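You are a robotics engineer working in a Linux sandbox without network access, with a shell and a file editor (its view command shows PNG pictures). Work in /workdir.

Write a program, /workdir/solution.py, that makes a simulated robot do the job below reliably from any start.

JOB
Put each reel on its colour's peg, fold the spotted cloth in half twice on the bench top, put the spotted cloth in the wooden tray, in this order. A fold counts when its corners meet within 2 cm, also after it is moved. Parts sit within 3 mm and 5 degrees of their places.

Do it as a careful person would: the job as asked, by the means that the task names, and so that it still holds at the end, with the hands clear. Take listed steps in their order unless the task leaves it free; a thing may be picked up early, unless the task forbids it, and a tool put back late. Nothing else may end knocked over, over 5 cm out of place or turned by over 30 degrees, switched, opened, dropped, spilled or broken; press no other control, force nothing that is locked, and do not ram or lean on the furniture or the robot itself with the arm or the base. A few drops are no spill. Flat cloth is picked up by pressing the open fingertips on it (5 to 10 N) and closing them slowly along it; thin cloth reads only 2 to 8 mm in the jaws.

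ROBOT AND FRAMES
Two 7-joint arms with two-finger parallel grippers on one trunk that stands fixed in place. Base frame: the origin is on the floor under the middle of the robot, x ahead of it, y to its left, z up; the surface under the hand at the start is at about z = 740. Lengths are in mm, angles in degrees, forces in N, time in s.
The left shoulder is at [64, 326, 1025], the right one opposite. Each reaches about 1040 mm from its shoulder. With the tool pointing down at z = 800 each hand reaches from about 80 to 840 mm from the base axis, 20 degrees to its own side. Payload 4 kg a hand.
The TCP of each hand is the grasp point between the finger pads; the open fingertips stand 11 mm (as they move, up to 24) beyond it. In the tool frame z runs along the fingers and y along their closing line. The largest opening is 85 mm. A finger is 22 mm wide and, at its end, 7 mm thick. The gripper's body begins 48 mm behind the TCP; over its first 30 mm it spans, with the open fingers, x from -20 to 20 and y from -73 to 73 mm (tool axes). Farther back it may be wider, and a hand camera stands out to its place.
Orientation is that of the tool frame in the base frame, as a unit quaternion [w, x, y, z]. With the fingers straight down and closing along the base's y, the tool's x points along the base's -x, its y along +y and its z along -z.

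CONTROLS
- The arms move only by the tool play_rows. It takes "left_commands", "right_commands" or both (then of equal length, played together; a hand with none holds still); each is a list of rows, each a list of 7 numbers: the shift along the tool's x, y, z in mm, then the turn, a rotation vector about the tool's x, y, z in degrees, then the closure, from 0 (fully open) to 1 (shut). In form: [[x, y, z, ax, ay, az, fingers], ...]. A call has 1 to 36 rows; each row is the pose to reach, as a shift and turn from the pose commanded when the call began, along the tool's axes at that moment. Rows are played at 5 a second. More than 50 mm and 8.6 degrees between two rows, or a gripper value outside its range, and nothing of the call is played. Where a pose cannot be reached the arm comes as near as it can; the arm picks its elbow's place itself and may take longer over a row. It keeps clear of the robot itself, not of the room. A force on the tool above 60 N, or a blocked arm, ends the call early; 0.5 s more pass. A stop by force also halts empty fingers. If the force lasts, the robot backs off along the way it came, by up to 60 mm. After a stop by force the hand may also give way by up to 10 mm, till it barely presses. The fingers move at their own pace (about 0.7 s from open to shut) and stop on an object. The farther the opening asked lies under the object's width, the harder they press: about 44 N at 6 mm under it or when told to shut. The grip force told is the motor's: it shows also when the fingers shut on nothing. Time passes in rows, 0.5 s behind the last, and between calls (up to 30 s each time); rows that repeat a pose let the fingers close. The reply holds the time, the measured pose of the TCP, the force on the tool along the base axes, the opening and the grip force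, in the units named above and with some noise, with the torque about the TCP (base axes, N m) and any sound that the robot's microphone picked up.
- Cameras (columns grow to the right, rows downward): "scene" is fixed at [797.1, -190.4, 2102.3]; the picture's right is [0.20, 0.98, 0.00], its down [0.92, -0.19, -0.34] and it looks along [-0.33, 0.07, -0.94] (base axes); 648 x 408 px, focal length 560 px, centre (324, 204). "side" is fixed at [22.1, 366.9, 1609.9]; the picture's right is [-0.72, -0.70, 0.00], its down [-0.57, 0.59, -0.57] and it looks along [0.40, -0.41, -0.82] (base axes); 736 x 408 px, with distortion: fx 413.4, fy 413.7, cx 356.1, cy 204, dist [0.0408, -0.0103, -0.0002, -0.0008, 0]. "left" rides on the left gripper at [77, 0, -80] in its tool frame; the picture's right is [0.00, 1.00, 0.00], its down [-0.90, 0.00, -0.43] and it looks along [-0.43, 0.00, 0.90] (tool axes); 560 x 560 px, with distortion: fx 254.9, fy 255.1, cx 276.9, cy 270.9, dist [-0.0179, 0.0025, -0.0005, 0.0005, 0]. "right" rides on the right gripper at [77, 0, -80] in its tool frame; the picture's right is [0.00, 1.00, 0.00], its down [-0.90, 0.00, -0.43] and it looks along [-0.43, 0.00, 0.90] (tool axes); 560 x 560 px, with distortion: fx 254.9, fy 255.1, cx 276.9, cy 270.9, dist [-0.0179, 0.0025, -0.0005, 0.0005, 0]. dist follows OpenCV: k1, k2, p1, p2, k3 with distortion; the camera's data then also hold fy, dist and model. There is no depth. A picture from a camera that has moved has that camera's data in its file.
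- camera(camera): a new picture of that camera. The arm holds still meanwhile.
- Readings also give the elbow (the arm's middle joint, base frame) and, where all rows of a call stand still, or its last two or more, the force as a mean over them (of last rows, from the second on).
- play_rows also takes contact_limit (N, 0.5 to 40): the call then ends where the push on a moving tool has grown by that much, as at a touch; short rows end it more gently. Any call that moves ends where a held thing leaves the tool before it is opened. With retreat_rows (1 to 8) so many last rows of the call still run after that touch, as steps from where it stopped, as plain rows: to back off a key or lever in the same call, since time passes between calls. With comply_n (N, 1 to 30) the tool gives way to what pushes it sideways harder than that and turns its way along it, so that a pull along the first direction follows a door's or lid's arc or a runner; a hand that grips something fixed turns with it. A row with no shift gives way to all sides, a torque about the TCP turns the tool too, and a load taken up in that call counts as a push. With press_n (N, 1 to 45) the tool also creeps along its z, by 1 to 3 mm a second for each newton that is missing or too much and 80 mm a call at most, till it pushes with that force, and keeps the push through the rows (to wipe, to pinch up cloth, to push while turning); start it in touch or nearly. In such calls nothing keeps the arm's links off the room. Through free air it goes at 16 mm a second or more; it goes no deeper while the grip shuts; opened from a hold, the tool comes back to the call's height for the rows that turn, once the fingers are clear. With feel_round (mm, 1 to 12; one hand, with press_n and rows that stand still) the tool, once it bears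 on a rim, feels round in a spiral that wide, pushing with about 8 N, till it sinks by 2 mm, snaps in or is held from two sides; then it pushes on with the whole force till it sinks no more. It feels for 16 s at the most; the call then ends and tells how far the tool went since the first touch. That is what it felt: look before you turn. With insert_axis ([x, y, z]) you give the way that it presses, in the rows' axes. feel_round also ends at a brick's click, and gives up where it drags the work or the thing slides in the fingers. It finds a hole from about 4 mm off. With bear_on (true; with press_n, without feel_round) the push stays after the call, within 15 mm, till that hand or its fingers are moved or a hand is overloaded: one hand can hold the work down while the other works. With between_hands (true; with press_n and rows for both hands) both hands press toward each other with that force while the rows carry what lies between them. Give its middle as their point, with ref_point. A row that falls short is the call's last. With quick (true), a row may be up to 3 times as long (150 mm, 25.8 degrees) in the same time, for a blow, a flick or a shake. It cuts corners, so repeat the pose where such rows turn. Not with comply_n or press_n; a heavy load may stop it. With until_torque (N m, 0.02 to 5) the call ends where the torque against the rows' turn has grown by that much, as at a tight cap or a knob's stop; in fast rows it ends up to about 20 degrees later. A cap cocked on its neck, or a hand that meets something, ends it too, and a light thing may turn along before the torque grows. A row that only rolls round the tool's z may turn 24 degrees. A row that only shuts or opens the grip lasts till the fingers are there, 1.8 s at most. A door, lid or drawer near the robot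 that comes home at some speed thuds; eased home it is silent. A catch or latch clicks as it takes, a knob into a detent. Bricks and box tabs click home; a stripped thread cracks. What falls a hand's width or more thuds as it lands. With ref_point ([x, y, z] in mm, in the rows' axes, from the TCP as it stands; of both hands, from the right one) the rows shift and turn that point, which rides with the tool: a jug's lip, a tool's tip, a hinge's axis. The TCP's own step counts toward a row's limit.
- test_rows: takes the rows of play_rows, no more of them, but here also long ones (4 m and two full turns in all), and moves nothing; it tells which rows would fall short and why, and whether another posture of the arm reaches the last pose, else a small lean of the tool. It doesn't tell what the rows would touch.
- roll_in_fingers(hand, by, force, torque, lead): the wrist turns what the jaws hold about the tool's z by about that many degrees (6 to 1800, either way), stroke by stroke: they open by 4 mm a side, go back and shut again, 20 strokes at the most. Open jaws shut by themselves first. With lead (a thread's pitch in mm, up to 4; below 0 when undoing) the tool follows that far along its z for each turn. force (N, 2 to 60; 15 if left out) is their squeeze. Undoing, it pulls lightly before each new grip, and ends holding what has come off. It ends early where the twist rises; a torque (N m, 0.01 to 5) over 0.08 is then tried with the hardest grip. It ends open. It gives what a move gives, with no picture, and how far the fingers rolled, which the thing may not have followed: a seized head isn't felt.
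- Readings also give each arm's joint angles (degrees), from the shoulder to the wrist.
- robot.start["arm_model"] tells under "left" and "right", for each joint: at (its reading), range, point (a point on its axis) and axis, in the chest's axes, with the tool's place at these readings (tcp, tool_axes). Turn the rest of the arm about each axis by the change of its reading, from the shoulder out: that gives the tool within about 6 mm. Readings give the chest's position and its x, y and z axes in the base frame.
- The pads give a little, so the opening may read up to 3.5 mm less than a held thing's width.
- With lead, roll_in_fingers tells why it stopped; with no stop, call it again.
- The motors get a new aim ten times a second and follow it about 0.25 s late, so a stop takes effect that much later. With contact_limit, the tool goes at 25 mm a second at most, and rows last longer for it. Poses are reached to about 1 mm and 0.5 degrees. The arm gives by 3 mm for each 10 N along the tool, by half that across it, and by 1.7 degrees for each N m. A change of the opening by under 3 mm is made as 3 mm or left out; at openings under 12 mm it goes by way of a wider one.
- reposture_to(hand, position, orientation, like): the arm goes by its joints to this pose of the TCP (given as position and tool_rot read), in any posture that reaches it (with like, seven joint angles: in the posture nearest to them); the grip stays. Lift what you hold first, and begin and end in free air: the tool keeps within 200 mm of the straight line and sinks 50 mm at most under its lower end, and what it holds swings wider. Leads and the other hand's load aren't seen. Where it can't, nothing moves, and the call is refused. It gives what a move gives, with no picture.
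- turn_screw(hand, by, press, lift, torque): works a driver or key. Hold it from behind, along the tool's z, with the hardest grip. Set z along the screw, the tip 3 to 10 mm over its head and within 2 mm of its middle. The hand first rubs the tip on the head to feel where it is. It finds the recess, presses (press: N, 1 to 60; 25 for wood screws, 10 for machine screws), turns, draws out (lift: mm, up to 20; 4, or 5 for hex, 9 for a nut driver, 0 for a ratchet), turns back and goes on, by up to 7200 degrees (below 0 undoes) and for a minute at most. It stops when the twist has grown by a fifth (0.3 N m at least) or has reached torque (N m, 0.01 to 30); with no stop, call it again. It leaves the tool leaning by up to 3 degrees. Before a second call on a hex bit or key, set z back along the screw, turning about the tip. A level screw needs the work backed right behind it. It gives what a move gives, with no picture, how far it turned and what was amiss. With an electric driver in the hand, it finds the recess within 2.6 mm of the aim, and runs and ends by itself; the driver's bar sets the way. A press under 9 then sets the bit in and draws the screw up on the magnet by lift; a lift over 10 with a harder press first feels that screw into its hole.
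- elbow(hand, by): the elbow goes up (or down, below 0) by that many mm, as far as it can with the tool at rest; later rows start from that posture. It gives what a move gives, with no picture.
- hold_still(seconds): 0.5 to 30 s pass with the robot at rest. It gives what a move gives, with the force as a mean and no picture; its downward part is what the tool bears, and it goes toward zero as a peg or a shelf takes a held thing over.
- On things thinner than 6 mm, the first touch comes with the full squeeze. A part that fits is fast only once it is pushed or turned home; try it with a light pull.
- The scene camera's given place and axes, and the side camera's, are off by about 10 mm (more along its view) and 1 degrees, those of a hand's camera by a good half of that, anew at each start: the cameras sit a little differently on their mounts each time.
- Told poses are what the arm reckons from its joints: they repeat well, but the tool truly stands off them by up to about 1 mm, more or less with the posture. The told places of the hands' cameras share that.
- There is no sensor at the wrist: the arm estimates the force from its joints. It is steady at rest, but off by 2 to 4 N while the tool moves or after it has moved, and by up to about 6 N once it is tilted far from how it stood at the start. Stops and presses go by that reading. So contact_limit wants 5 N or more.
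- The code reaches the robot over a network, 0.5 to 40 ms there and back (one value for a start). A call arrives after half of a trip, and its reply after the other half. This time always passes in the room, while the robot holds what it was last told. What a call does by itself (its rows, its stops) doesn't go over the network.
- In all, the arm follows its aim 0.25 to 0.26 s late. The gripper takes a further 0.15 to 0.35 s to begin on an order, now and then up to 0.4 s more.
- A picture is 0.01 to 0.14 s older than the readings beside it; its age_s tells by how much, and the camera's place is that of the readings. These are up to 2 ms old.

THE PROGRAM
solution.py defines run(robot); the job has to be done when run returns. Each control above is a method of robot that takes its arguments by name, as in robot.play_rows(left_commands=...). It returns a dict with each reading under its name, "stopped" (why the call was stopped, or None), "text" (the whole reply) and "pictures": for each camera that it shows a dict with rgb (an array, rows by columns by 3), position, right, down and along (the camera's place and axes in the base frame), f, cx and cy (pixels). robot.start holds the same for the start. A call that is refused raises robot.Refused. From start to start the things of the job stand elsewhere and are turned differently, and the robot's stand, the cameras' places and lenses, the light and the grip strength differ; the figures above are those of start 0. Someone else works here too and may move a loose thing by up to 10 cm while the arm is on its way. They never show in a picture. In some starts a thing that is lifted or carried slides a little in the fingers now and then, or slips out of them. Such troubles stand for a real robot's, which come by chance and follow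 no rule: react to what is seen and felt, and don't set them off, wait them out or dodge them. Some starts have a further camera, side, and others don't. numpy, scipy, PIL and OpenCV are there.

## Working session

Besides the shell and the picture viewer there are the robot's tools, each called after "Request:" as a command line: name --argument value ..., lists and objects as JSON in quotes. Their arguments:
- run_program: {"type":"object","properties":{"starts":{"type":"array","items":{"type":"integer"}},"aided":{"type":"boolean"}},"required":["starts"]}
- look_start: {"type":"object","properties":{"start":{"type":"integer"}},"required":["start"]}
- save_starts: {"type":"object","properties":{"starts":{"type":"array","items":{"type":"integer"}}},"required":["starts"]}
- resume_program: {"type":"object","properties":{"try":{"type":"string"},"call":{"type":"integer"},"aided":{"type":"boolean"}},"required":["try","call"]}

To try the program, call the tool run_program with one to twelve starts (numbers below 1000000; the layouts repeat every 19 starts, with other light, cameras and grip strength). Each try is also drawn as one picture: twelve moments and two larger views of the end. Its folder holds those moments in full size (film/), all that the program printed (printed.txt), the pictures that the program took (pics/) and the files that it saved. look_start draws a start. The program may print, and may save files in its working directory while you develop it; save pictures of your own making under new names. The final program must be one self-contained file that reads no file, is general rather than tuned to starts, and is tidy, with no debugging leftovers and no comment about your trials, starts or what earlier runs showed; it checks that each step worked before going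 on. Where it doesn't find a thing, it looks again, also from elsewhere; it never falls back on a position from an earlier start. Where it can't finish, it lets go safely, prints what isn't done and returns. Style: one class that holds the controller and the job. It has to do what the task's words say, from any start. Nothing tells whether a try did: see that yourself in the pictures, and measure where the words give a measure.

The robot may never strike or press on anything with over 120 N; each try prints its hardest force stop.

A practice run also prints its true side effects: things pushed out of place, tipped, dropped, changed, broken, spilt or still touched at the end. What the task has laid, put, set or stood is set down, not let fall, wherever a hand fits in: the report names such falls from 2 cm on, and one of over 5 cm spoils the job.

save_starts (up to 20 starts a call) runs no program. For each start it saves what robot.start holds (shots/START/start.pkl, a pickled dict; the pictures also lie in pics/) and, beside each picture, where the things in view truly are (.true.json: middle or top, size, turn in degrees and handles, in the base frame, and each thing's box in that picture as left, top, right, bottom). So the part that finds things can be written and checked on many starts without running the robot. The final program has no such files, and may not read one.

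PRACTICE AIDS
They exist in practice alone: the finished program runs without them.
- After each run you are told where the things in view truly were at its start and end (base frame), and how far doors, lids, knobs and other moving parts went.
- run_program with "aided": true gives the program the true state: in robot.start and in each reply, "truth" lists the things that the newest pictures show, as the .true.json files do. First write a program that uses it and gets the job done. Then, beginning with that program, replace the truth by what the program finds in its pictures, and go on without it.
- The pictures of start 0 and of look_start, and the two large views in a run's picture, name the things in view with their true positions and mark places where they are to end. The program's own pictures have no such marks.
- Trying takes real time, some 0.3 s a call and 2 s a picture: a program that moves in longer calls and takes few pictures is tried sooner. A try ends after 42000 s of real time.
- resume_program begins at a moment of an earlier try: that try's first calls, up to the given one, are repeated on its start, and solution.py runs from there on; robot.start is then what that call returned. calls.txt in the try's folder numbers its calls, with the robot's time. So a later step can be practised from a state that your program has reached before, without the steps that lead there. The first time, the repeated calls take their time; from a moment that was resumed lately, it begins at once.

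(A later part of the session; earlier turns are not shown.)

```bash
cd /workdir && cat src/a_head.py src/a_tools.py src/b_motion.py
```

```text
"""Put the reels on their pegs, fold the spotted cloth twice and lay it in the tray."""
from collections import namedtuple
from itertools import combinations, product

import cv2
import numpy as np
from scipy import ndimage
from scipy.optimize import least_squares
from scipy.sparse.csgraph import connected_components
from scipy.spatial import cKDTree
from scipy.spatial.transform import Rotation

X, Y, Z = np.eye(3)
HANDS = ("left", "right")
SIDE = {"left": 1, "right": -1}
FULL_OPENING = 85.0
FINGER_REACH = ([0, 20, 30, 40, 50, 60, 70, 85], [24, 23.6, 23, 22.1, 20.7, 18.9, 16.4, 11])
FINGER_WIDTH = 22.0
WRIST_BEHIND_TCP = 310.0
CAMERA_IN_TOOL = np.array([77.0, 0.0, -80.0])
EASY_POSTURE = [0, 10, 0, 105, 0, 65, 90]
BENCH_Z = 740.0
CLOTH_Z = BENCH_Z + 1.5
LAYER_Z = (CLOTH_Z, CLOTH_Z + 2.5, CLOTH_Z + 7.0)
COLOURS = ("red", "yellow", "blue", "green", "black")
DARK = len(COLOURS)
REEL_RADIUS, REEL_LENGTH = 14.5, 40.0
# Openings that hold a reel lightly, by its sides and by its ends; a hard squeeze would shoot a slipping one away.
SIDE_GRIP, END_GRIP = 27.3, 38.0
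# How much wider the fingers stand as they go down to a reel.
GRIP_PLAY = 16.0
PEG_PITCH, PEG_LENGTH = 49.2, 30.0
# A spiral of level shifts, as complex numbers, by which a reel feels for its peg.
PEG_SEARCH = [0.68 * np.sqrt(k) * np.exp(2.4j * k) for k in range(32)]
DISC_Z = BENCH_Z + 23.3
BOARD_Z = BENCH_Z + 9.0
TRAY_SIZE, TRAY_Z, TRAY_FLOOR_Z = (255.0, 225.0), BENCH_Z + 25.0, BENCH_Z + 5.0
CARRY_Z = BENCH_Z + 112.0
# Yaw, pitch, height and offset from the cloth's middle of the views that calibrate a hand's camera.
CLOTH_VIEWS = ((10, 10, 270, 150, 110), (30, -7, 400, 0, 0), (80, -28, 300, 20, -80), (100, -7, 200, -100, 120),
               (140, 10, 290, 0, 0), (190, -7, 200, 100, 120), (240, -7, 320, -90, -90))

# The fingertips' way, level and in height, that lays the hanging cloth down folded once.
FIRST_LAY = ((0, 15, 138, 178, 295), (181, 174, 154, 134, 10))
# How the middle line is pinched: the grips' distance from the hems and toward the top layer, and the opening.
RIDGE_INSET, RIDGE_ASIDE, RIDGE_OPENING = 17.0, 1.0, 38.0
# Where the once folded cloth, the strip, is pressed to slide it, from the held end of its crease.
STRIP_PRESS = np.array([215.0, -85.0, 3.0])
# The raised hem's height, the attitude of the hand that clamps it, and the way of its lower finger under the hem.
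TENT_HEIGHT = 95.0
CLAMP_ATTITUDE, CLAMP_OPENING = (-104, -22, 50), 54.0
CLAMP_WAY = ((-51, -80, 42), (-54, -52, 12), (-9, -52, 12), (-12, -104, 12))
# Where the corners of the raised hem usually lie, from the held end of the crease.
TENT_CORNER = np.array([-57.0, -127.0, 0.0])
# From the clamp's fingertips: the other hand along the hem, and the cloth's corner along the strip and the hem.
HEM_SPAN, HEM_BACK, CLAMPED_CORNER = 122.0, 15.0, np.array([-40.0, -41.0])
# The left hand's pitch and roll and the clamp's pitch with the hem low, half way up and high.
HEM_ANGLES = ((-10, -25, -66), (-48, -58, -80), (5, 8, 10))
# Where the clamped corner is laid, from the upper one of the lower hem's corners, so that all four lie closest.
CORNER_GOAL = np.array([3.5, -11.0])
# The angle by which the hem's end at the crease leads the clamped one as the hem is laid down.
HEM_LEAD = 3.5
# Letting the hem go: its slope in the jaws, their opening, and the clamp's way back and up.
RELEASE = (72, 22, 30, 20)
# Ways of the clamp's fingertips, ahead and in height, with the cloth's slope in the jaws:
# they lift the strip, lay its lower half down, and bring the hem back onto that.
HEM_LIFT = ((0, 110, 45), (30, 210, 60), (30, 290, 70))
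SECOND_DRAG = ((15, 275, 70), (110, 245, 70), (175, 195, 70), (240, 130, 70))
SECOND_LAY = ((85, 108, 62), (35, 68, 55), (10, 35, 52), (0, 14, 52))
# Estimated gaps between the corners of a fold above this are beyond what the cameras could get wrong.
WORST_GAP = 35.0
# The least opening of jaws that hold two layers, and the range for four.
TWO_LAYERS, FOUR_LAYERS = 1.5, (2.0, 5.6)
# Half the length and width of the twice folded cloth, the packet.
PACKET_HALF = (75.0, 90.0)
# How far the rounded creases stay behind the cloth's centre, and the last one's angle to the cloth's edge.
TIP_ROUNDING, CREASE_SKEW = (5.0, 1.5), 2.0
# The pinch at the packet's folded tip: the inner finger's distance from it, the opening, and how high it is raised.
TIP_DEPTH, TIP_OPENING, TIP_HEIGHT = 36.0, 42.0, 66.0
# The clamp on the packet's last crease: attitude with that crease ahead, opening, roll in the tray,
# and the way of its lower finger, outward and up from the crease.
NOSE_ATTITUDE, NOSE_OPENING, NOSE_ROLL = np.array([-76, -22, -50]), 66.0, -35.0
NOSE_WAY = ((90, 90), (35, 0), (-32, 0))
# The clamp's place from the tray's middle, inward and to the left of that.
NOSE_IN_TRAY = (20.0, -12.0)
# The clamp's height over the bench at so many millimetres before its place in the tray.
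OVER_RIM = ((0, 50, 110, 200, 260), (17, 36, 48, 48, 22))

Part = namedtuple("Part", "place turn score fit")
Cloth = namedtuple("Cloth", "spots outline corners")
# The top layer's spots, where the creases meet, the last crease's outward normal, the top layer's corner.
Packet = namedtuple("Packet", "spots tip ahead corner")


def attitude(yaw=0.0, pitch=0.0, roll=0.0):
    """Tool axes. All zero: fingers down, closing along y; pitch leans the fingers away from the camera."""
    turn = Rotation.from_euler("ZYX", [yaw, -pitch, roll], degrees=True)
    return turn.as_matrix() @ np.diag([-1.0, 1.0, -1.0])


def heading(degrees):
    return np.array([np.cos(np.radians(degrees)), np.sin(np.radians(degrees)), 0.0])


def bearing(vector):
    return np.degrees(np.arctan2(vector[1], vector[0]))


def unit(vector):
    return vector / np.linalg.norm(vector, axis=-1, keepdims=True)


def wrap(angle, period=360.0):
    return (angle + period / 2) % period - period / 2


def pose(point, yaw=0.0, pitch=0.0, roll=0.0, opening=FULL_OPENING):
    """A hand's pose: TCP, attitude and opening in one vector, so that poses can be interpolated."""
    return np.array([*point, yaw, pitch, roll, opening], float)


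def tip_pose(point, yaw=0.0, pitch=0.0, roll=0.0, opening=FULL_OPENING):
    """The pose that puts the middle between the fingertips at a point."""
    along = attitude(yaw, pitch, roll)[:, 2]
    return pose(point - along * np.interp(opening, *FINGER_REACH), yaw, pitch, roll, opening)


def corner_pose(point, yaw, pitch, opening=0.0):
    """The pose that puts the lowest edge of the leaning fingertips at a point."""
    edge = attitude(yaw, pitch)[:, 0] * FINGER_WIDTH / 2 * np.clip(pitch / 12, -1, 1)
    return tip_pose(point - edge, yaw, pitch, opening=opening)


def clamp_pose(point, angles=CLAMP_ATTITUDE, opening=CLAMP_OPENING):
    """The pose of a rolled hand that puts the tip of its lower finger at a point."""
    closing = attitude(*angles)[:, 1]
    return tip_pose(point + closing * np.sign(closing[2]) * opening / 2, *angles, opening)


def moved(start, shift=(0, 0, 0), opening=None):
    return np.array([*(start[:3] + shift), *start[3:6], start[6] if opening is None else opening])




def flat(vector):
    return np.array([vector[0], vector[1], 0.0])


def at_height(point, z):
    return np.array([point[0], point[1], z])


def across(vector):
    """The level direction a quarter turn to the left of a vector."""
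    return heading(bearing(vector) + 90)


def meeting_point(origins, directions):
    """The point nearest to some lines, and its distance from each."""
    normals = np.eye(3) - directions[:, :, None] * directions[:, None, :]
    point = np.linalg.lstsq(normals.sum(0), np.einsum("nij,nj->i", normals, origins), rcond=None)[0]
    return point, np.linalg.norm(np.einsum("nij,nj->ni", normals, point - origins), axis=1)


def fitted_line(points):
    middle = points.mean(0)
    return middle, np.linalg.svd(points - middle, full_matrices=False)[2][0]


def blurred(image, sigma):
    return cv2.GaussianBlur(image.astype(np.float32), (0, 0), sigma)


def blueness(rgb):
    """Blue over red: the light's strength drops out, and pale cloth stands out from pale wood."""
    light = np.log(blurred(rgb, 1.2).clip(0) + 3)
    return light[..., 2] - light[..., 0]


def local_level(values, mask, sigma):
    """The mean of the masked values around each pixel."""
    small = [cv2.resize(a.astype(np.float32), None, fx=0.125, fy=0.125, interpolation=cv2.INTER_AREA)
             for a in (values * mask, mask)]
    total, weight = (blurred(a, sigma / 8) + 1e-3 * a.mean() for a in small)
    return cv2.resize(total / np.maximum(weight, 1e-9), values.shape[::-1])


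def match_spots(known, seen, least=8):
    """Lay known spots (x, y, signed radius) on seen ones.

    Gives the turn and the shift as complex numbers and the paired indices, or None.
    """
    if min(len(known), len(seen)) < least:
        return None
    a, b = (s[:, 0] + 1j * s[:, 1] for s in (known, seen))
    alike = np.abs(known[:, 2, None] - seen[:, 2]) < 0.8 + 0.15 * np.abs(seen[:, 2])
    guesses = []
    for m, n in combinations(np.argsort(-np.abs(seen[:, 2]))[:9], 2):
        first, second = np.meshgrid(a[alike[:, m]], a[alike[:, n]])
        fits = np.abs(np.abs(second - first) / abs(b[n] - b[m]) - 1) < 0.15
        turns = (b[n] - b[m]) / (second - first)[fits]
        guesses.extend(zip(turns, b[m] - turns * first[fits]))
    if not guesses:
        return None
    turns, shifts = np.array(guesses).T
    places = (b - shifts[:, None]) / turns[:, None]
    gaps, nearest = cKDTree(known[:, :2]).query(np.stack([places.real, places.imag], axis=-1))
    turn, shift = guesses[np.argmax(np.sum(alike[nearest, np.arange(len(b))] * np.exp(-(gaps / 4) ** 2), axis=1))]
    for limit in (6, 5, 4, 4):
        gaps = np.where(alike, np.abs((turn * a + shift)[:, None] - b), np.inf)
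        i = np.flatnonzero(gaps.min(1) < limit)
        j = gaps.argmin(1)[i]
        if len(i) < least:
            return None
        turn = np.vdot(a[i] - a[i].mean(), b[j] - b[j].mean()) / np.sum(np.abs(a[i] - a[i].mean()) ** 2)
        shift = b[j].mean() - turn * a[i].mean()
    turn /= abs(turn)
    return turn, b[j].mean() - turn * a[i].mean(), i, j


def carried(points, turn, shift):
    """Points of the bench's plane, turned and shifted."""
    places = turn * (points[..., 0] + 1j * points[..., 1]) + shift
    return np.stack([places.real, places.imag, points[..., 2]], axis=-1)


def whole_corners(corners):
    """The flat cloth's corners, a parallelogram. One that is hidden or draped is put where the others say it is."""
    heights, corners = corners[:, 2], corners * (X + Y) + CLOTH_Z * Z
    signs = np.array([[1], [-1], [1], [-1]])
    if np.linalg.norm(np.sum(signs * corners, axis=0)) < 5:
        return corners - signs * np.mean(signs * corners, axis=0)
    choices = []
    for k in range(4):
        others = (k + np.arange(1, 4)) % 4
        a, b, c = corners[others]
        skew = abs(unit(a - b) @ unit(c - b))
        if skew < 0.08:
            flatness = np.linalg.norm(a - b) + np.linalg.norm(c - b) - heights[others].sum() - 100 * skew
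            choices.append((flatness, np.roll([a + c - b, a, b, c], k, axis=0)))
    return max(choices, key=lambda choice: choice[0])[1] if choices else None


def above(values, limit, width=0.16):
    return np.clip(0.5 + (values - limit) / width, 0, 1)


def colour_maps(rgb, valid):
    """How much each pixel looks like each of the COLOURS, and how dark it is, measured against the wood."""
    light = rgb.sum(2)
    wood = np.median(rgb[valid & (light > np.percentile(light[valid], 60))], axis=0)
    level = np.log((blurred(rgb, 0.7) + 4) / (wood + 4))
    warm, cool, bright = level[..., 0] - level[..., 1], level[..., 2] - level[..., 1], level.max(2)
    coloured = [above(warm, 0.52, 0.25) * above(cool, -0.55),
                above(0.65 * bright - cool, 0.38, 0.25) * above(warm, -0.06) * above(-warm, -0.5),
                above(cool, 0.44, 0.2) * above(warm, -0.55),
                above(-warm, 0.13) * above(-cool, 0.26)]
    black = np.maximum(above(-bright, 1.1, 0.4), above(-bright, 0.5) * above(cool - warm, 0.2, 0.12))
    black *= above(cool, -0.3) * (1 - np.max(coloured, axis=0))
    return np.dstack([*coloured, black, above(-bright, 0.7, 0.8)]).astype(np.float32)


def ring(radius, z, count, normal, area, channel, gain, cost):
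    """Samples of a surface: point, normal (None: outward), area, map, and the score gain * map - cost."""
    around = np.array([heading(a) for a in (np.arange(count) + 0.37 * (z + radius)) * 360 / count])
    normals = around if normal is None else np.tile(normal, (count, 1))
    return np.c_[around * radius + z * Z, normals, np.tile([area / count, channel, gain, cost], (count, 1))]


def reel_shape(colour):
    channel = COLOURS.index(colour)
    band = 2 * np.pi * REEL_RADIUS * 3.4
    parts = [ring(REEL_RADIUS - 0.8, z, 22, None, band, channel, 2, 1) for z in np.linspace(-15.3, 15.3, 10)]
    for end in (-1, 1):
        z = end * REEL_LENGTH / 2
        parts += [ring(1.5, z, 4, end * Z, 150, DARK, 1, 0), ring(2.6, z, 10, end * Z, 350, DARK, 1, 0),
                  ring(5.5, z, 14, end * Z, 500, DARK, -1, 0),
                  ring(13, z, 16, end * Z, 300, channel, -1, 0)]
    return np.concatenate(parts)


def peg_shape(colour):
    """A peg on its coloured disc, from the disc's middle."""
    channel = COLOURS.index(colour)
    parts = [ring(r, 0, 20, Z, area, channel, gain, 0)
             for r, area, gain in ((11, 150, 1), (16.5, 400, 1), (20, 400, -1), (24, 150, -1))]
    for radius, top, gain in ((2.0, PEG_LENGTH - 1, 1), (6.5, PEG_LENGTH + 3, -1)):
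        parts += [ring(radius, z, 8, None, 150, channel, gain, 0) for z in np.linspace(top - 18, top, 6)]
    return np.concatenate(parts)


def stand_shape(colours=COLOURS):
    along = np.eye(10)[0] * PEG_PITCH
    return np.concatenate([peg_shape(colour) + (COLOURS.index(colour) - 2) * along for colour in colours])


def standing_on(axis):
    """The least turn that brings z onto an axis."""
    return Rotation.align_vectors([axis], [Z])[0]


def hand_surface(opening):
    """Points on the outside of the gripper, in the tool's frame."""
    inner, tip = opening / 2, np.interp(opening, *FINGER_REACH)
    boxes = [((-11, 11), (inner + 1, inner + 8), (tip - 20, tip)),
             ((-11, 11), (inner + 2, inner + 15), (tip - 40, tip - 22)),
             ((-20, 20), (inner + 4, inner + 30), (-48, tip - 42)),
             ((-20, 20), (0, 73), (-78, -48)),
             ((-60, -35), (0, 38), (-125, -80)),
             ((65, 100), (0, 38), (-110, -75)),
             ((-45, 45), (0, 45), (-260, -125))]
    points = np.array([p for box in boxes for p in product(*(np.linspace(*span, 4) for span in box))])
    return np.r_[points, points * [1, -1, 1]]


def edge_point(outline, origin, direction):
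    """Where a line from a point inside the cloth leaves its outline; NaN if that part was not seen."""
    along = (outline - origin) @ direction
    close = (np.abs((outline - origin) @ across(direction)) < 14) & (along > 0)
    return origin + direction * (np.median(along[close]) if close.sum() > 5 else np.nan)


def tray_shape():
    """The tray's rim, dark inside and pale outside, from the middle of its top."""
    parts = []
    for inset, gain in ((30, 1), (12, 1), (3, 2), (-4, -2), (-14, -2)):
        x, y = np.array(TRAY_SIZE) / 2 - inset
        points = [(a * x, b * y, 0) for t in np.linspace(-0.9, 0.9, 8) for a, b in ((t, 1), (t, -1), (1, t), (-1, t))]
        parts.append(np.c_[points, np.tile([*Z, 100, DARK, gain, 0], (len(points), 1))])
    return np.concatenate(parts)
class Job:
    """Controller and job."""

    class Trouble(Exception):
        """A step could not be done."""

    def __init__(self, robot):
        self.robot = robot
        self.state = robot.start
        chest = np.array(robot.start["chest position"])
        axes = np.array(robot.start["chest axes"])
        self.shoulder = {h: chest + np.array(robot.start["arm_model"][h]["point"][1]) @ axes for h in HANDS}
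        self.aim = {h: pose(self.state[h + "_position"]) for h in HANDS}
        self.mount = {h: np.zeros(6) for h in HANDS}
        self.cloth = self.cloth_middle = self.stand = self.tray = self.held = None
        self.reels, self.seated = {}, []

    # ------------------------------------------------------------------ moving

    def measured(self, hand):
        w, x, y, z = self.state[hand + "_tool_rot"]
        return np.array(self.state[hand + "_position"]), Rotation.from_quat([x, y, z, w]).as_matrix()

    def here(self, hand):
        """The measured pose, with the yaw on the same turn as the last aim and the opening last asked."""
        point, axes = self.measured(hand)
        yaw, pitch, roll = Rotation.from_matrix(axes @ attitude()).as_euler("ZYX", degrees=True)
        last = self.aim[hand]
        return pose(point, last[3] + wrap(yaw - last[3]), -pitch, roll, last[6])

    def width(self, hand):
        return self.state[hand + "_width"]

    def grips(self, hand):
        return self.state[hand + "_grip_force"] > 6 and self.width(hand) > 0.35

    def shortfall(self, hand):
        """How far, in mm or degrees, the hand is from its last aim."""
        return np.abs(self.here(hand) - self.aim[hand]).max()

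    def rows(self, hand, poses):
        point, axes = self.measured(hand)
        return [[*map(float, (p[:3] - point) @ axes),
                 *map(float, Rotation.from_matrix(axes.T @ attitude(*p[3:6])).as_rotvec(degrees=True)),
                 float(np.clip(1 - p[6] / FULL_OPENING, 0, 1))] for p in poses]

    def sample(self, paths, step, turn, least):
        """Cut the hands' waypoints into rows that keep in step with each other."""
        knots = np.stack([[self.here(h), *np.atleast_2d(path)] for h, path in paths.items()], axis=1)
        rows = []
        for a, b in zip(knots, knots[1:]):
            count = max(np.linalg.norm((b - a)[:, :3], axis=1).max() / step,
                        np.linalg.norm((b - a)[:, 3:6], axis=1).max() / turn, least)
            rows.extend(np.linspace(a, b, int(np.ceil(count)) + 1)[1:])
        return np.array(rows)

    def play(self, paths, step=40.0, turn=7.0, least=1, settle=0, **options):
        """Follow waypoints. Gives the reason of an early end, or None."""
        rows = self.sample(paths, step, turn, least)
        rows = np.concatenate([rows, rows[-1:].repeat(settle, axis=0)])
        while len(rows):
            turned = np.abs(rows[:, :, 3] - [self.here(h)[3] for h in paths]).max(axis=1)
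            count = min(36, np.argmax(turned > 160) or len(rows))
            batch, rows = rows[:count], rows[count:]
            commands = {h + "_commands": self.rows(h, batch[:, i]) for i, h in enumerate(paths)}
            self.state = self.robot.play_rows(**commands, **options)
            for i, hand in enumerate(paths):
                self.aim[hand] = batch[-1, i]
            if self.state["stopped"]:
                return self.state["stopped"]
            if "out of reach" in self.state["text"] and max(map(self.shortfall, paths)) > 4:
                return "out of reach"
        return None

    def go(self, paths, tolerated=None, **options):
        """Follow waypoints through free space; raise if the hands don't get there."""
        stop = self.play(paths, **options)
        for _ in range(2):
            if stop and "left the tool" in stop:
                stop = self.play({h: np.atleast_2d(p)[-1] for h, p in paths.items()}, **options)
        if stop and stop != tolerated:
            raise self.Trouble(f"a move ended early ({stop})")

    def rise(self, hand):
        """Take a low hand straight up, as far as its wrist allows."""
        start = self.here(hand)
        if start[2] < CARRY_Z - 5:
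            self.go({hand: moved(start, Z * (CARRY_Z - start[2]))}, tolerated="out of reach")

    def can_reach(self, paths, step=150.0, turn=45.0):
        rows = self.sample(paths, step, turn, 1)
        if len(rows) > 36:
            rows = rows[np.linspace(0, len(rows) - 1, 36).round().astype(int)]
        reply = self.robot.test_rows(**{h + "_commands": self.rows(h, rows[:, i]) for i, h in enumerate(paths)})
        return "fall short" not in reply["text"]

    def stretch(self, hand, target):
        """The vector from the shoulder to the wrist at a pose."""
        return target[:3] - attitude(*target[3:6])[:, 2] * WRIST_BEHIND_TCP - self.shoulder[hand]

    def within_reach(self, hand, target):
        """The pose, shifted level so that the arm is neither stretched nor cramped."""
        arm = self.stretch(hand, target)
        level = np.linalg.norm(arm[:2])
        limit = np.sqrt(max(690.0 ** 2 - arm[2] ** 2, 0))
        return moved(target, np.append(arm[:2], 0) * (np.clip(level, 290, limit) / level - 1))

    def unwind(self, hand):
        """Bring an arm into a posture with room in all joints. With the elbow over the shoulder, it swings least."""
        home = pose(self.shoulder[hand] + [350, 0, -25], SIDE[hand] * 90)
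        self.rise(hand)
        self.play({hand: home})
        self.robot.elbow(hand=hand, by=300)
        x, y, z, w = map(float, Rotation.from_matrix(attitude(*home[3:6])).as_quat())
        self.state = self.robot.reposture_to(hand=hand, position=[float(v) for v in home[:3]],
                                             orientation=[w, x, y, z], like=EASY_POSTURE)
        self.aim[hand] = home

    def travel(self, hand, target):
        """Take an empty hand to a pose high over the bench, without winding its arm up."""
        self.rise(hand)
        if not self.can_reach({hand: target}):
            self.unwind(hand)
        self.go({hand: target}, settle=2)
        swing, tilt, *_, wrist, _ = self.state[hand + "_joint angles"]
        if wrist < 0 or tilt < 0 and abs(swing) > 40:
            self.unwind(hand)
            self.go({hand: target}, settle=2)

    def viewpoint(self, hand, point, height, yaw=0.0, pitch=-7.0):
        """A reachable pose from which the camera, at about that height, has a point of the bench well in view."""
        camera = at_height(point, BENCH_Z + height) - heading(yaw) * height * np.tan(np.radians(pitch + 7))
        return self.within_reach(hand, pose(camera - attitude(yaw, pitch) @ CAMERA_IN_TOOL, yaw, pitch))
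```

```bash
cd /workdir && cat src/h_main.py src/e_survey.py src/d_parts.py; cat mk.sh final.py dev/ed.py; cat dev/x_w.py; grep -n "release(\|self.take(\|def take" src/*.py
```

```text
    # ------------------------------------------------------------------ the whole job

    def fold_cloth(self):
        for _ in range(4):
            try:
                self.unwind("left")
                self.park("left")
                self.pinch_middle_line()
                return self.fold_again(self.fold_once())
            except self.Trouble as trouble:
                print(f"Trying again: {trouble}.")
                self.set_down()
        raise self.Trouble("the cloth could not be folded")

    def place_reels(self):
        self.study_cloth()
        self.locate_stand()
        self.seat_stand()
        self.put_reels()

    def work(self):
        steps = [("the reels on their pegs", self.place_reels), ("the cloth folded twice", self.fold_cloth),
                 ("the cloth in the tray", self.lay_in_tray)]
        try:
            while steps:
                steps[0][1]()
                del steps[0]
        except (self.Trouble, self.robot.Refused) as trouble:
            self.set_down()
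            print(f"Stopped: {trouble}. Not done: {', '.join(name for name, _ in steps)}.")
        else:
            print("Done.")


def run(robot):
    Job(robot).work()

    # ------------------------------------------------------------------ getting to know the bench

    def park(self, hand):
        """Take a hand up and out to its own side."""
        side = SIDE[hand]
        start = self.here(hand)
        up = pose(at_height(start, max(start[2], BENCH_Z + 200)), *start[3:6])
        aside = pose([400, self.cloth_middle[1] + side * 420, BENCH_Z + 250], side * 90)
        self.play({hand: self.within_reach(hand, up)})
        self.travel(hand, self.within_reach(hand, aside))

    def find_cloth(self):
        for hand in HANDS:
            self.unwind(hand)
        for hand, point in (("right", (480, -230)), ("right", (480, -480)), ("left", (480, 100)), ("left", (480, 400))):
            spots = self.find_spots(self.look_at(hand, point, 430, 60 * SIDE[hand]), point, 420)
            if len(spots) > 25:
                return at_height((spots.min(0) + spots.max(0)) / 2, CLOTH_Z)
        raise self.Trouble("the spotted cloth is nowhere to be seen")

    def study_cloth(self):
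        """Look at the flat cloth from all sides with both hands: this calibrates the cameras and measures it."""
        for attempt in range(3):
            self.cloth_middle = self.find_cloth()
            views = []
            for hand in ("right", "left"):
                for yaw, pitch, height, x, y in CLOTH_VIEWS:
                    point = self.cloth_middle + [x, y * SIDE[hand], 0]
                    views.append(self.look_at(hand, point, height + 15 * attempt, yaw * SIDE[hand], pitch))
                    views[-1]["spots"] = self.find_spots(views[-1], self.cloth_middle, 330)
                if hand == "right":
                    self.park(hand)
            self.cloth = self.calibrate(views) and self.learn_cloth(views)
            if self.cloth:
                self.cloth_middle = self.cloth.corners.mean(0)
                return
        raise self.Trouble("the cloth could not be measured")

    # ------------------------------------------------------------------ seeing the reels and the stand

    def board_edge(self):
        """The y of the reel board's edge on the cloth's side."""
        return self.stand.place[1] - 45

    def bench_edge(self):
        """The x of the bench's near edge."""
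        return self.stand.place[0] - 195

    def maps(self, view):
        if "maps" not in view:
            view["maps"] = colour_maps(view["rgb"].astype(np.float32), view["valid"])
        return view["maps"]

    def agreement(self, shape, views, places, turns):
        """For each pose of a shape: the score of its surface in the views, and the best score it could have."""
        points = places[:, None] + shape[:, :3] @ turns.transpose(0, 2, 1)
        normals = shape[:, 3:6] @ turns.transpose(0, 2, 1)
        area, channel, gain, cost = shape[:, 6:].T
        score, most = np.zeros((2, len(places)))
        for view in views:
            u, v = np.moveaxis(self.project(view, points).astype(np.float32), -1, 0)
            seen = cv2.remap(view["valid"].astype(np.uint8), u, v, cv2.INTER_NEAREST)
            weight = area * seen * np.sum(normals * unit(self.lens(view)[0] - places)[:, None], axis=2).clip(0)
            values = cv2.remap(self.maps(view), u, v, cv2.INTER_LINEAR)[:, np.arange(len(shape)), channel.astype(int)]
            score += np.sum(weight * (gain * values - cost), axis=1)
            most += weight @ (gain - cost).clip(0)
        return score, most

    def fit(self, shape, views, place, turn, spread, rounds=12):
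        """Shift and turn a shape till it agrees best with the views; spread is in mm and degrees, base axes."""
        rng = np.random.default_rng(0)
        mean, covariance = np.zeros(6), np.diag(np.square(spread))
        for _ in range(rounds):
            tries = np.r_[[mean], rng.multivariate_normal(mean, covariance, 119)]
            turns = Rotation.from_rotvec(tries[:, 3:], degrees=True) * turn
            score, most = self.agreement(shape, views, place + tries[:, :3], turns.as_matrix())
            best = tries[np.argsort(-score)[:16]]
            covariance = 0.25 * covariance + 0.75 * (best - mean).T @ (best - mean) / len(best)
            mean = best.mean(0)
        place, turn = place + mean[:3], Rotation.from_rotvec(mean[3:], degrees=True) * turn
        score, most = self.agreement(shape, views, place[None], turn.as_matrix()[None])
        return Part(place, turn, score[0], score[0] / max(most[0], 300))

    def likely_places(self, views, channel, middle, half, z):
        """Where on a level the views agree on a patch of a colour of about a reel's size."""
        x, y = np.mgrid[-half:half:2, -half:half:2]
        points = np.stack([x + middle[0], y + middle[1], np.full(x.shape, z)], axis=-1)
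        votes = np.zeros(x.shape)
        for view in views:
            u, v = np.moveaxis(self.project(view, points).astype(np.float32), -1, 0)
            colour = cv2.remap(self.maps(view)[..., channel] * view["valid"], u, v, cv2.INTER_LINEAR)
            votes += (blurred(colour, 4) - 2.6 * blurred(colour, 14)).clip(0)
        places = []
        while len(places) < 3 and votes.max() > 0.08:
            places.append(points[np.unravel_index(votes.argmax(), votes.shape)])
            votes[np.linalg.norm(points - places[-1], axis=2) < 30] = 0
        return places

    def best_fit(self, shape, views, guesses, spread, keep=2):
        """Fit a shape from the most promising of some poses."""
        places, turns = zip(*guesses)
        score, _ = self.agreement(shape, views, np.array(places), np.array([t.as_matrix() for t in turns]))
        fits = [self.fit(shape, views, places[k], turns[k], spread, 16) for k in np.argsort(-score)[:keep]]
        return max(fits, key=lambda part: part.score)

    def find_stand(self, views, middle):
        """The stand, upright or tipped, with its x from the first colour's peg to the last one's; or None."""
        spots = [self.likely_places(views, k, middle, 400, DISC_Z) for k in range(4)]
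        guesses = []
        for k, n in combinations(range(4), 2):
            for a, b in product(spots[k], spots[n]):
                if abs(np.linalg.norm(b - a) - (n - k) * PEG_PITCH) < 14:
                    for roll in (0, -90, 90):
                        turn = Rotation.from_euler("ZX", [bearing(b - a), roll], degrees=True)
                        place = (a + b) / 2 + (2 - (k + n) / 2) * PEG_PITCH * unit(b - a)
                        guesses.append((place + bool(roll) * (8 * Z - 10 * turn.apply(Z)), turn))
        if not guesses:
            return None
        stand = self.best_fit(stand_shape(), views, guesses, [4, 4, 4, 6, 2, 2], keep=3)
        return stand if stand.fit > 0.2 else None

    def without_stand(self, view):
        """The view with the discs and pegs blanked, since they have the reels' colours."""
        self.maps(view)
        hidden = np.zeros(view["valid"].shape, np.uint8)
        for k, (radius, top) in product(range(5), ((21, 0), (6, PEG_LENGTH + 2))):
            points = [[(k - 2) * PEG_PITCH, 0, z] + radius * heading(a) for z in (0, top) for a in range(0, 360, 20)]
            pixels = self.project(view, self.stand.place + self.stand.turn.apply(points))
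            cv2.fillConvexPoly(hidden, cv2.convexHull(pixels.round().astype(np.int32)), 1)
        return dict(view, valid=view["valid"] & (hidden == 0))

    def settled(self, colour, views, reel):
        """Refit a reel that nearly stands or lies on the bench or the board as doing so exactly."""
        axis = reel.turn.apply(Z) * np.sign(reel.turn.apply(Z)[2])
        if axis[2] > np.cos(np.radians(20)):
            axis, height, spin = Z, REEL_LENGTH / 2, 0
        elif axis[2] < np.sin(np.radians(11)):
            axis, height, spin = flat(axis), REEL_RADIUS, 3
        else:
            return reel._replace(turn=standing_on(axis))
        z = min((BENCH_Z + height, BOARD_Z + height), key=lambda z: abs(z - reel.place[2] - 1))
        place = at_height(reel.place, z) if abs(z - reel.place[2]) < 6 else reel.place
        return self.fit(reel_shape(colour), views, place, standing_on(axis), [2, 2, 0, 0, 0, spin], 10)

    def plausible(self, views, reel):
        """Whether a fitted reel matches the views, at a place where it can rest, with pale wood around it."""
        halo = ring(34, 0, 24, Z, 1000, DARK, -1, -1)
        foot = at_height(reel.place, BENCH_Z)[None], np.eye(3)[None]
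        pale, _ = self.agreement(halo, views, *foot)
        seen, _ = self.agreement(halo * ([1] * 8 + [0, 1]), views, *foot)
        rests = reel.place[0] > self.bench_edge() and BENCH_Z + 8 < reel.place[2] < BENCH_Z + 70
        free = all(np.linalg.norm(reel.place - self.seat(colour)) > 24 for colour in self.seated)
        return reel.fit > 0.28 and rests and free and pale[0] > 0.6 * max(seen[0], 900)

    def find_reel(self, colour, views, middle, half):
        """A loose reel, standing or lying, with its z along the bore; or None."""
        shape, reels = reel_shape(colour), []
        turns = [Rotation.identity(), *(standing_on(heading(a)) for a in range(0, 180, 20))]
        shifts = [np.array(s) for s in product((-10, -5, 0, 5, 10), (-10, -5, 0, 5, 10), (-6, 0, 7))]
        for place in self.likely_places(views, COLOURS.index(colour), middle, half, BENCH_Z + 21):
            for some in (turns[:1], turns[1:]):
                guesses = [(place + shift, turn) for shift in shifts for turn in some]
                reels.append(self.best_fit(shape, views, guesses, [3, 3, 3, 7, 7, 7], keep=1))
        reels = [reel for reel in reels if self.plausible(views, reel)]
        return self.settled(colour, views, max(reels, key=lambda reel: reel.fit * reel.score)) if reels else None

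    def find_tray(self, views, middle):
        """The tray's rim, with its x along its longer sides; or None."""
        turns = [Rotation.from_euler("z", yaw, degrees=True) for yaw in (-20, 0, 20)]
        guesses = [(at_height(middle + [x, y, 0], TRAY_Z), turn)
                   for x, y in product(range(-210, 211, 15), repeat=2) for turn in turns]
        tray = self.best_fit(tray_shape(), views, guesses, [8, 8, 0, 0, 0, 6])
        return tray if tray.fit > 0.45 else None
#!/bin/bash
# usage: mk.sh experiment [extra python]
cd /workdir; cat src/*.py dev/dbg.py dev/lib.py dev/$1.py > solution.py; echo "$2" >> solution.py; python3 -m py_compile solution.py
import glob, re, ast, builtins
parts=[open(f).read() for f in sorted(glob.glob('/workdir/src/*.py'))]
main=parts.pop(); text=parts[0].rstrip('\n')+'\n\n\n'+parts[1].strip('\n')+'\n\n\n'+'\n\n'.join(p.strip('\n') for p in parts[2:]+[main])+'\n'
text=re.sub(r'^ *self\.note\(.*\n','',text,flags=re.M)
text=re.sub(r'\n\n\n+(    )',r'\n\n\1',text); text=re.sub(r'\n{4,}','\n\n\n',text)
open('/workdir/solution.py','w').write(text); tree=ast.parse(text)
for i,l in enumerate(text.split('\n'),1):
    if len(l)>120: print('long',len(l),l.strip()[:150])
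used={n.id for n in ast.walk(tree) if isinstance(n,ast.Name) and isinstance(n.ctx,ast.Load)}|{n.attr for n in ast.walk(tree) if isinstance(n,ast.Attribute) and isinstance(n.ctx,ast.Load)}
defs={n.name for n in ast.walk(tree) if isinstance(n,ast.FunctionDef)}|{n.id for n in ast.walk(tree) if isinstance(n,ast.Name) and isinstance(n.ctx,ast.Store)}|{(a.asname or a.name) for n in ast.walk(tree) if isinstance(n,(ast.Import,ast.ImportFrom)) for a in n.names}
args={a.arg for n in ast.walk(tree) if isinstance(n,ast.arguments) for a in n.args+([n.kwarg] if n.kwarg else [])}
print('unused',defs-used-{'run','__init__','_'})
names={n.id for n in ast.walk(tree) if isinstance(n,ast.Name) and isinstance(n.ctx,ast.Load)}
print('undefined',names-defs-args-set(dir(builtins))-{'Job','trouble'})
selfattr={n.attr for n in ast.walk(tree) if isinstance(n,ast.Attribute) and isinstance(n.value,ast.Name) and n.value.id=='self'}
stored={n.attr for n in ast.walk(tree) if isinstance(n,ast.Attribute) and isinstance(n.ctx,ast.Store)}
print('self?',selfattr-defs-stored-{'Trouble'},'lines',text.count('\n'))
for f in ast.walk(tree):
    if isinstance(f,ast.FunctionDef):
        st={n.id for n in ast.walk(f) if isinstance(n,ast.Name) and isinstance(n.ctx,ast.Store)}|{a.arg for a in f.args.args}; ld={n.id for n in ast.walk(f) if isinstance(n,ast.Name) and isinstance(n.ctx,ast.Load)}
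        if st-ld-{'_','self'}: print('local unused',f.name,st-ld-{'_','self'})
import re
def sub(f, a, b):
    s = open(f).read(); assert s.count(a) == 1, (f, a, s.count(a)); open(f, 'w').write(s.replace(a, b))
def method(f, name, text):
    s = open(f).read(); m = re.search(r'^    def %s\(.*?(?=^    def |^    # ---|^def |\Z)' % name, s, flags=re.S | re.M); assert m, name
    tail = s[m.end():]; open(f, 'w').write(s[:m.start()] + (text.strip('\n') + ('\n\n' if tail else '\n') if text else '') + tail)
H, T, B, C, D, E, F, G, M = ('/workdir/src/' + n + '.py' for n in 'a_head a_tools b_motion c_sight d_parts e_survey f_reels g_cloth h_main'.split())
class W(Dbg):
    def gap(s, turn=0):
        C = truth(s)[0]; g = max(np.linalg.norm(a - b) for a, b in combinations(C, 2))
        return f"G{g:.0f}{I(carried(C[[0, 2, 3]] - C[1], np.exp(-1j * np.radians(turn)), 0)[:, :2])}"
    def note(s, tag, *a):
        p = lambda *t: print(*t, end=' ')
        if tag == 'hold': s.ws.append(min(a[0]))
        if tag == 'tent': s.log[-1]['tag'] = tag; s.log[-1]['held'] = a[1]
        if tag == 'shift': C = truth(s)[0]; p('T' + I((C[0] - a[0] - TENT_CORNER)[:2]) + I(a[1][:2]))
        if tag == 'lean2' and a[0] != -25: p('lean', a[0])
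        if tag == 'lean' and (a[0] > 4 or s.stand.place[2] > DISC_Z + 2): p('S', round(a[0]), round(s.stand.place[2] - DISC_Z, 1))
        if tag == 'fold1': C = truth(s)[0]; p('F1' + I((C[[1, 2]] - C[[0, 3]])[:, :2]) + '~' + I(a[0]))
        if tag == 'drag': C = truth(s)[0]; p('e' + I((C[[2, 3]] - a[1].corners[3])[:, :2]), 'b%.1f' % (bearing(a[1].corners[2] - a[1].corners[3]) - 90))
        if tag == 'packet':
            s.np = getattr(s, 'np', 0) + 1
            p(len(a[0]))
            if s.np == 1: p(s.gap(bearing(a[1])))
        if tag == 'ridge' and globals().get('RIDGE'): C = truth(s)[0]; print('R', I(C), I(s.here('left')[:3]), I(s.here('right')[:6])); s.snap('right'); s.snap('left')
        if tag in ('clamped', 'hang', 'drag', 'shift') and globals().get('STAGES'): C = truth(s)[0]; p('|' + tag, I(C[1] - C[0]), I(C[2] - C[3]))
        if tag == 'again': p('A' + a[0])
        if tag == 'gap': p('~' + I(-a[0][:2]))
        if tag == 'snap' and globals().get('RES'): s.snap('right')
        if tag == 'nose': s.snap('right'); p('N', s.width('left'), s.width('right'))
        if tag == 'clamped': p('C', s.width('right'))
        if tag == 'spread' and a[0] < 280: p('spread', round(a[0]))
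        if tag == 'local' and abs(a[0][1]) < 150: p('L' + I(a[0]), s.gap())
        if tag == 'trail' and globals().get('RES'): s.snap('right'); p(s.gap(bearing(a[0])))
    def unwind(s, h):
        if s.cloth: print('U' + h[0], end=' ')
        Job.unwind(s, h)
    def put_reels(s):
        if globals().get('REELS', 0): Job.put_reels(s)
    def set_down(s):
        import sys, traceback; e = sys.exc_info()[1]
        if e: print([f.name + str(f.lineno) for f in traceback.extract_tb(e.__traceback__)[1:-1]], str(e)[:90], [l[:200] for l in s.state['text'].split('\n') if 'reach' in l])
        if globals().get('HALT', 1) and 'not where' not in str(e): raise SystemExit
        Job.set_down(s)
def run(robot):
    s = W(robot); s.ws = []
    if 'VARIANTS' in globals():
        key = round(float(np.dot(robot.start['pictures']['scene']['position'], [1, 3, 7])), 1)
        v = VARIANTS[KEYS.get(key, 0) % len(VARIANTS)]; print(str(v).replace("'", '').replace(' ', ''), end=' '); globals().update(v)
    try:
        if globals().get('RES'):
            s.aim['left'] = pose([0,0,0], 90, opening=s.width('left')); s.aim['right'] = pose([0,0,0], -90, opening=s.width('right'))
            for h in HANDS: s.aim[h] = s.here(h)
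            restore(s); exec(RES)
        else: s.work()
    except SystemExit: pass
    finally: s.dump(); print('wmin', min(s.ws, default=0))
src/f_reels.py:116:    def take(self, colour, grip, opening):
src/f_reels.py:123:            self.release(grip[6])
src/f_reels.py:128:        self.take(colour, self.reach_for(colour), SIDE_GRIP)
src/f_reels.py:162:    def release(self, opening):
src/f_reels.py:187:        self.release(44)
src/f_reels.py:210:        self.take(colour, grip, grip[6] - GRIP_PLAY)
src/f_reels.py:212:        self.release(grip[6])
src/f_reels.py:233:                self.release(40)
src/f_reels.py:270:        self.release(22)
src/f_reels.py:289:        self.release(58)
```

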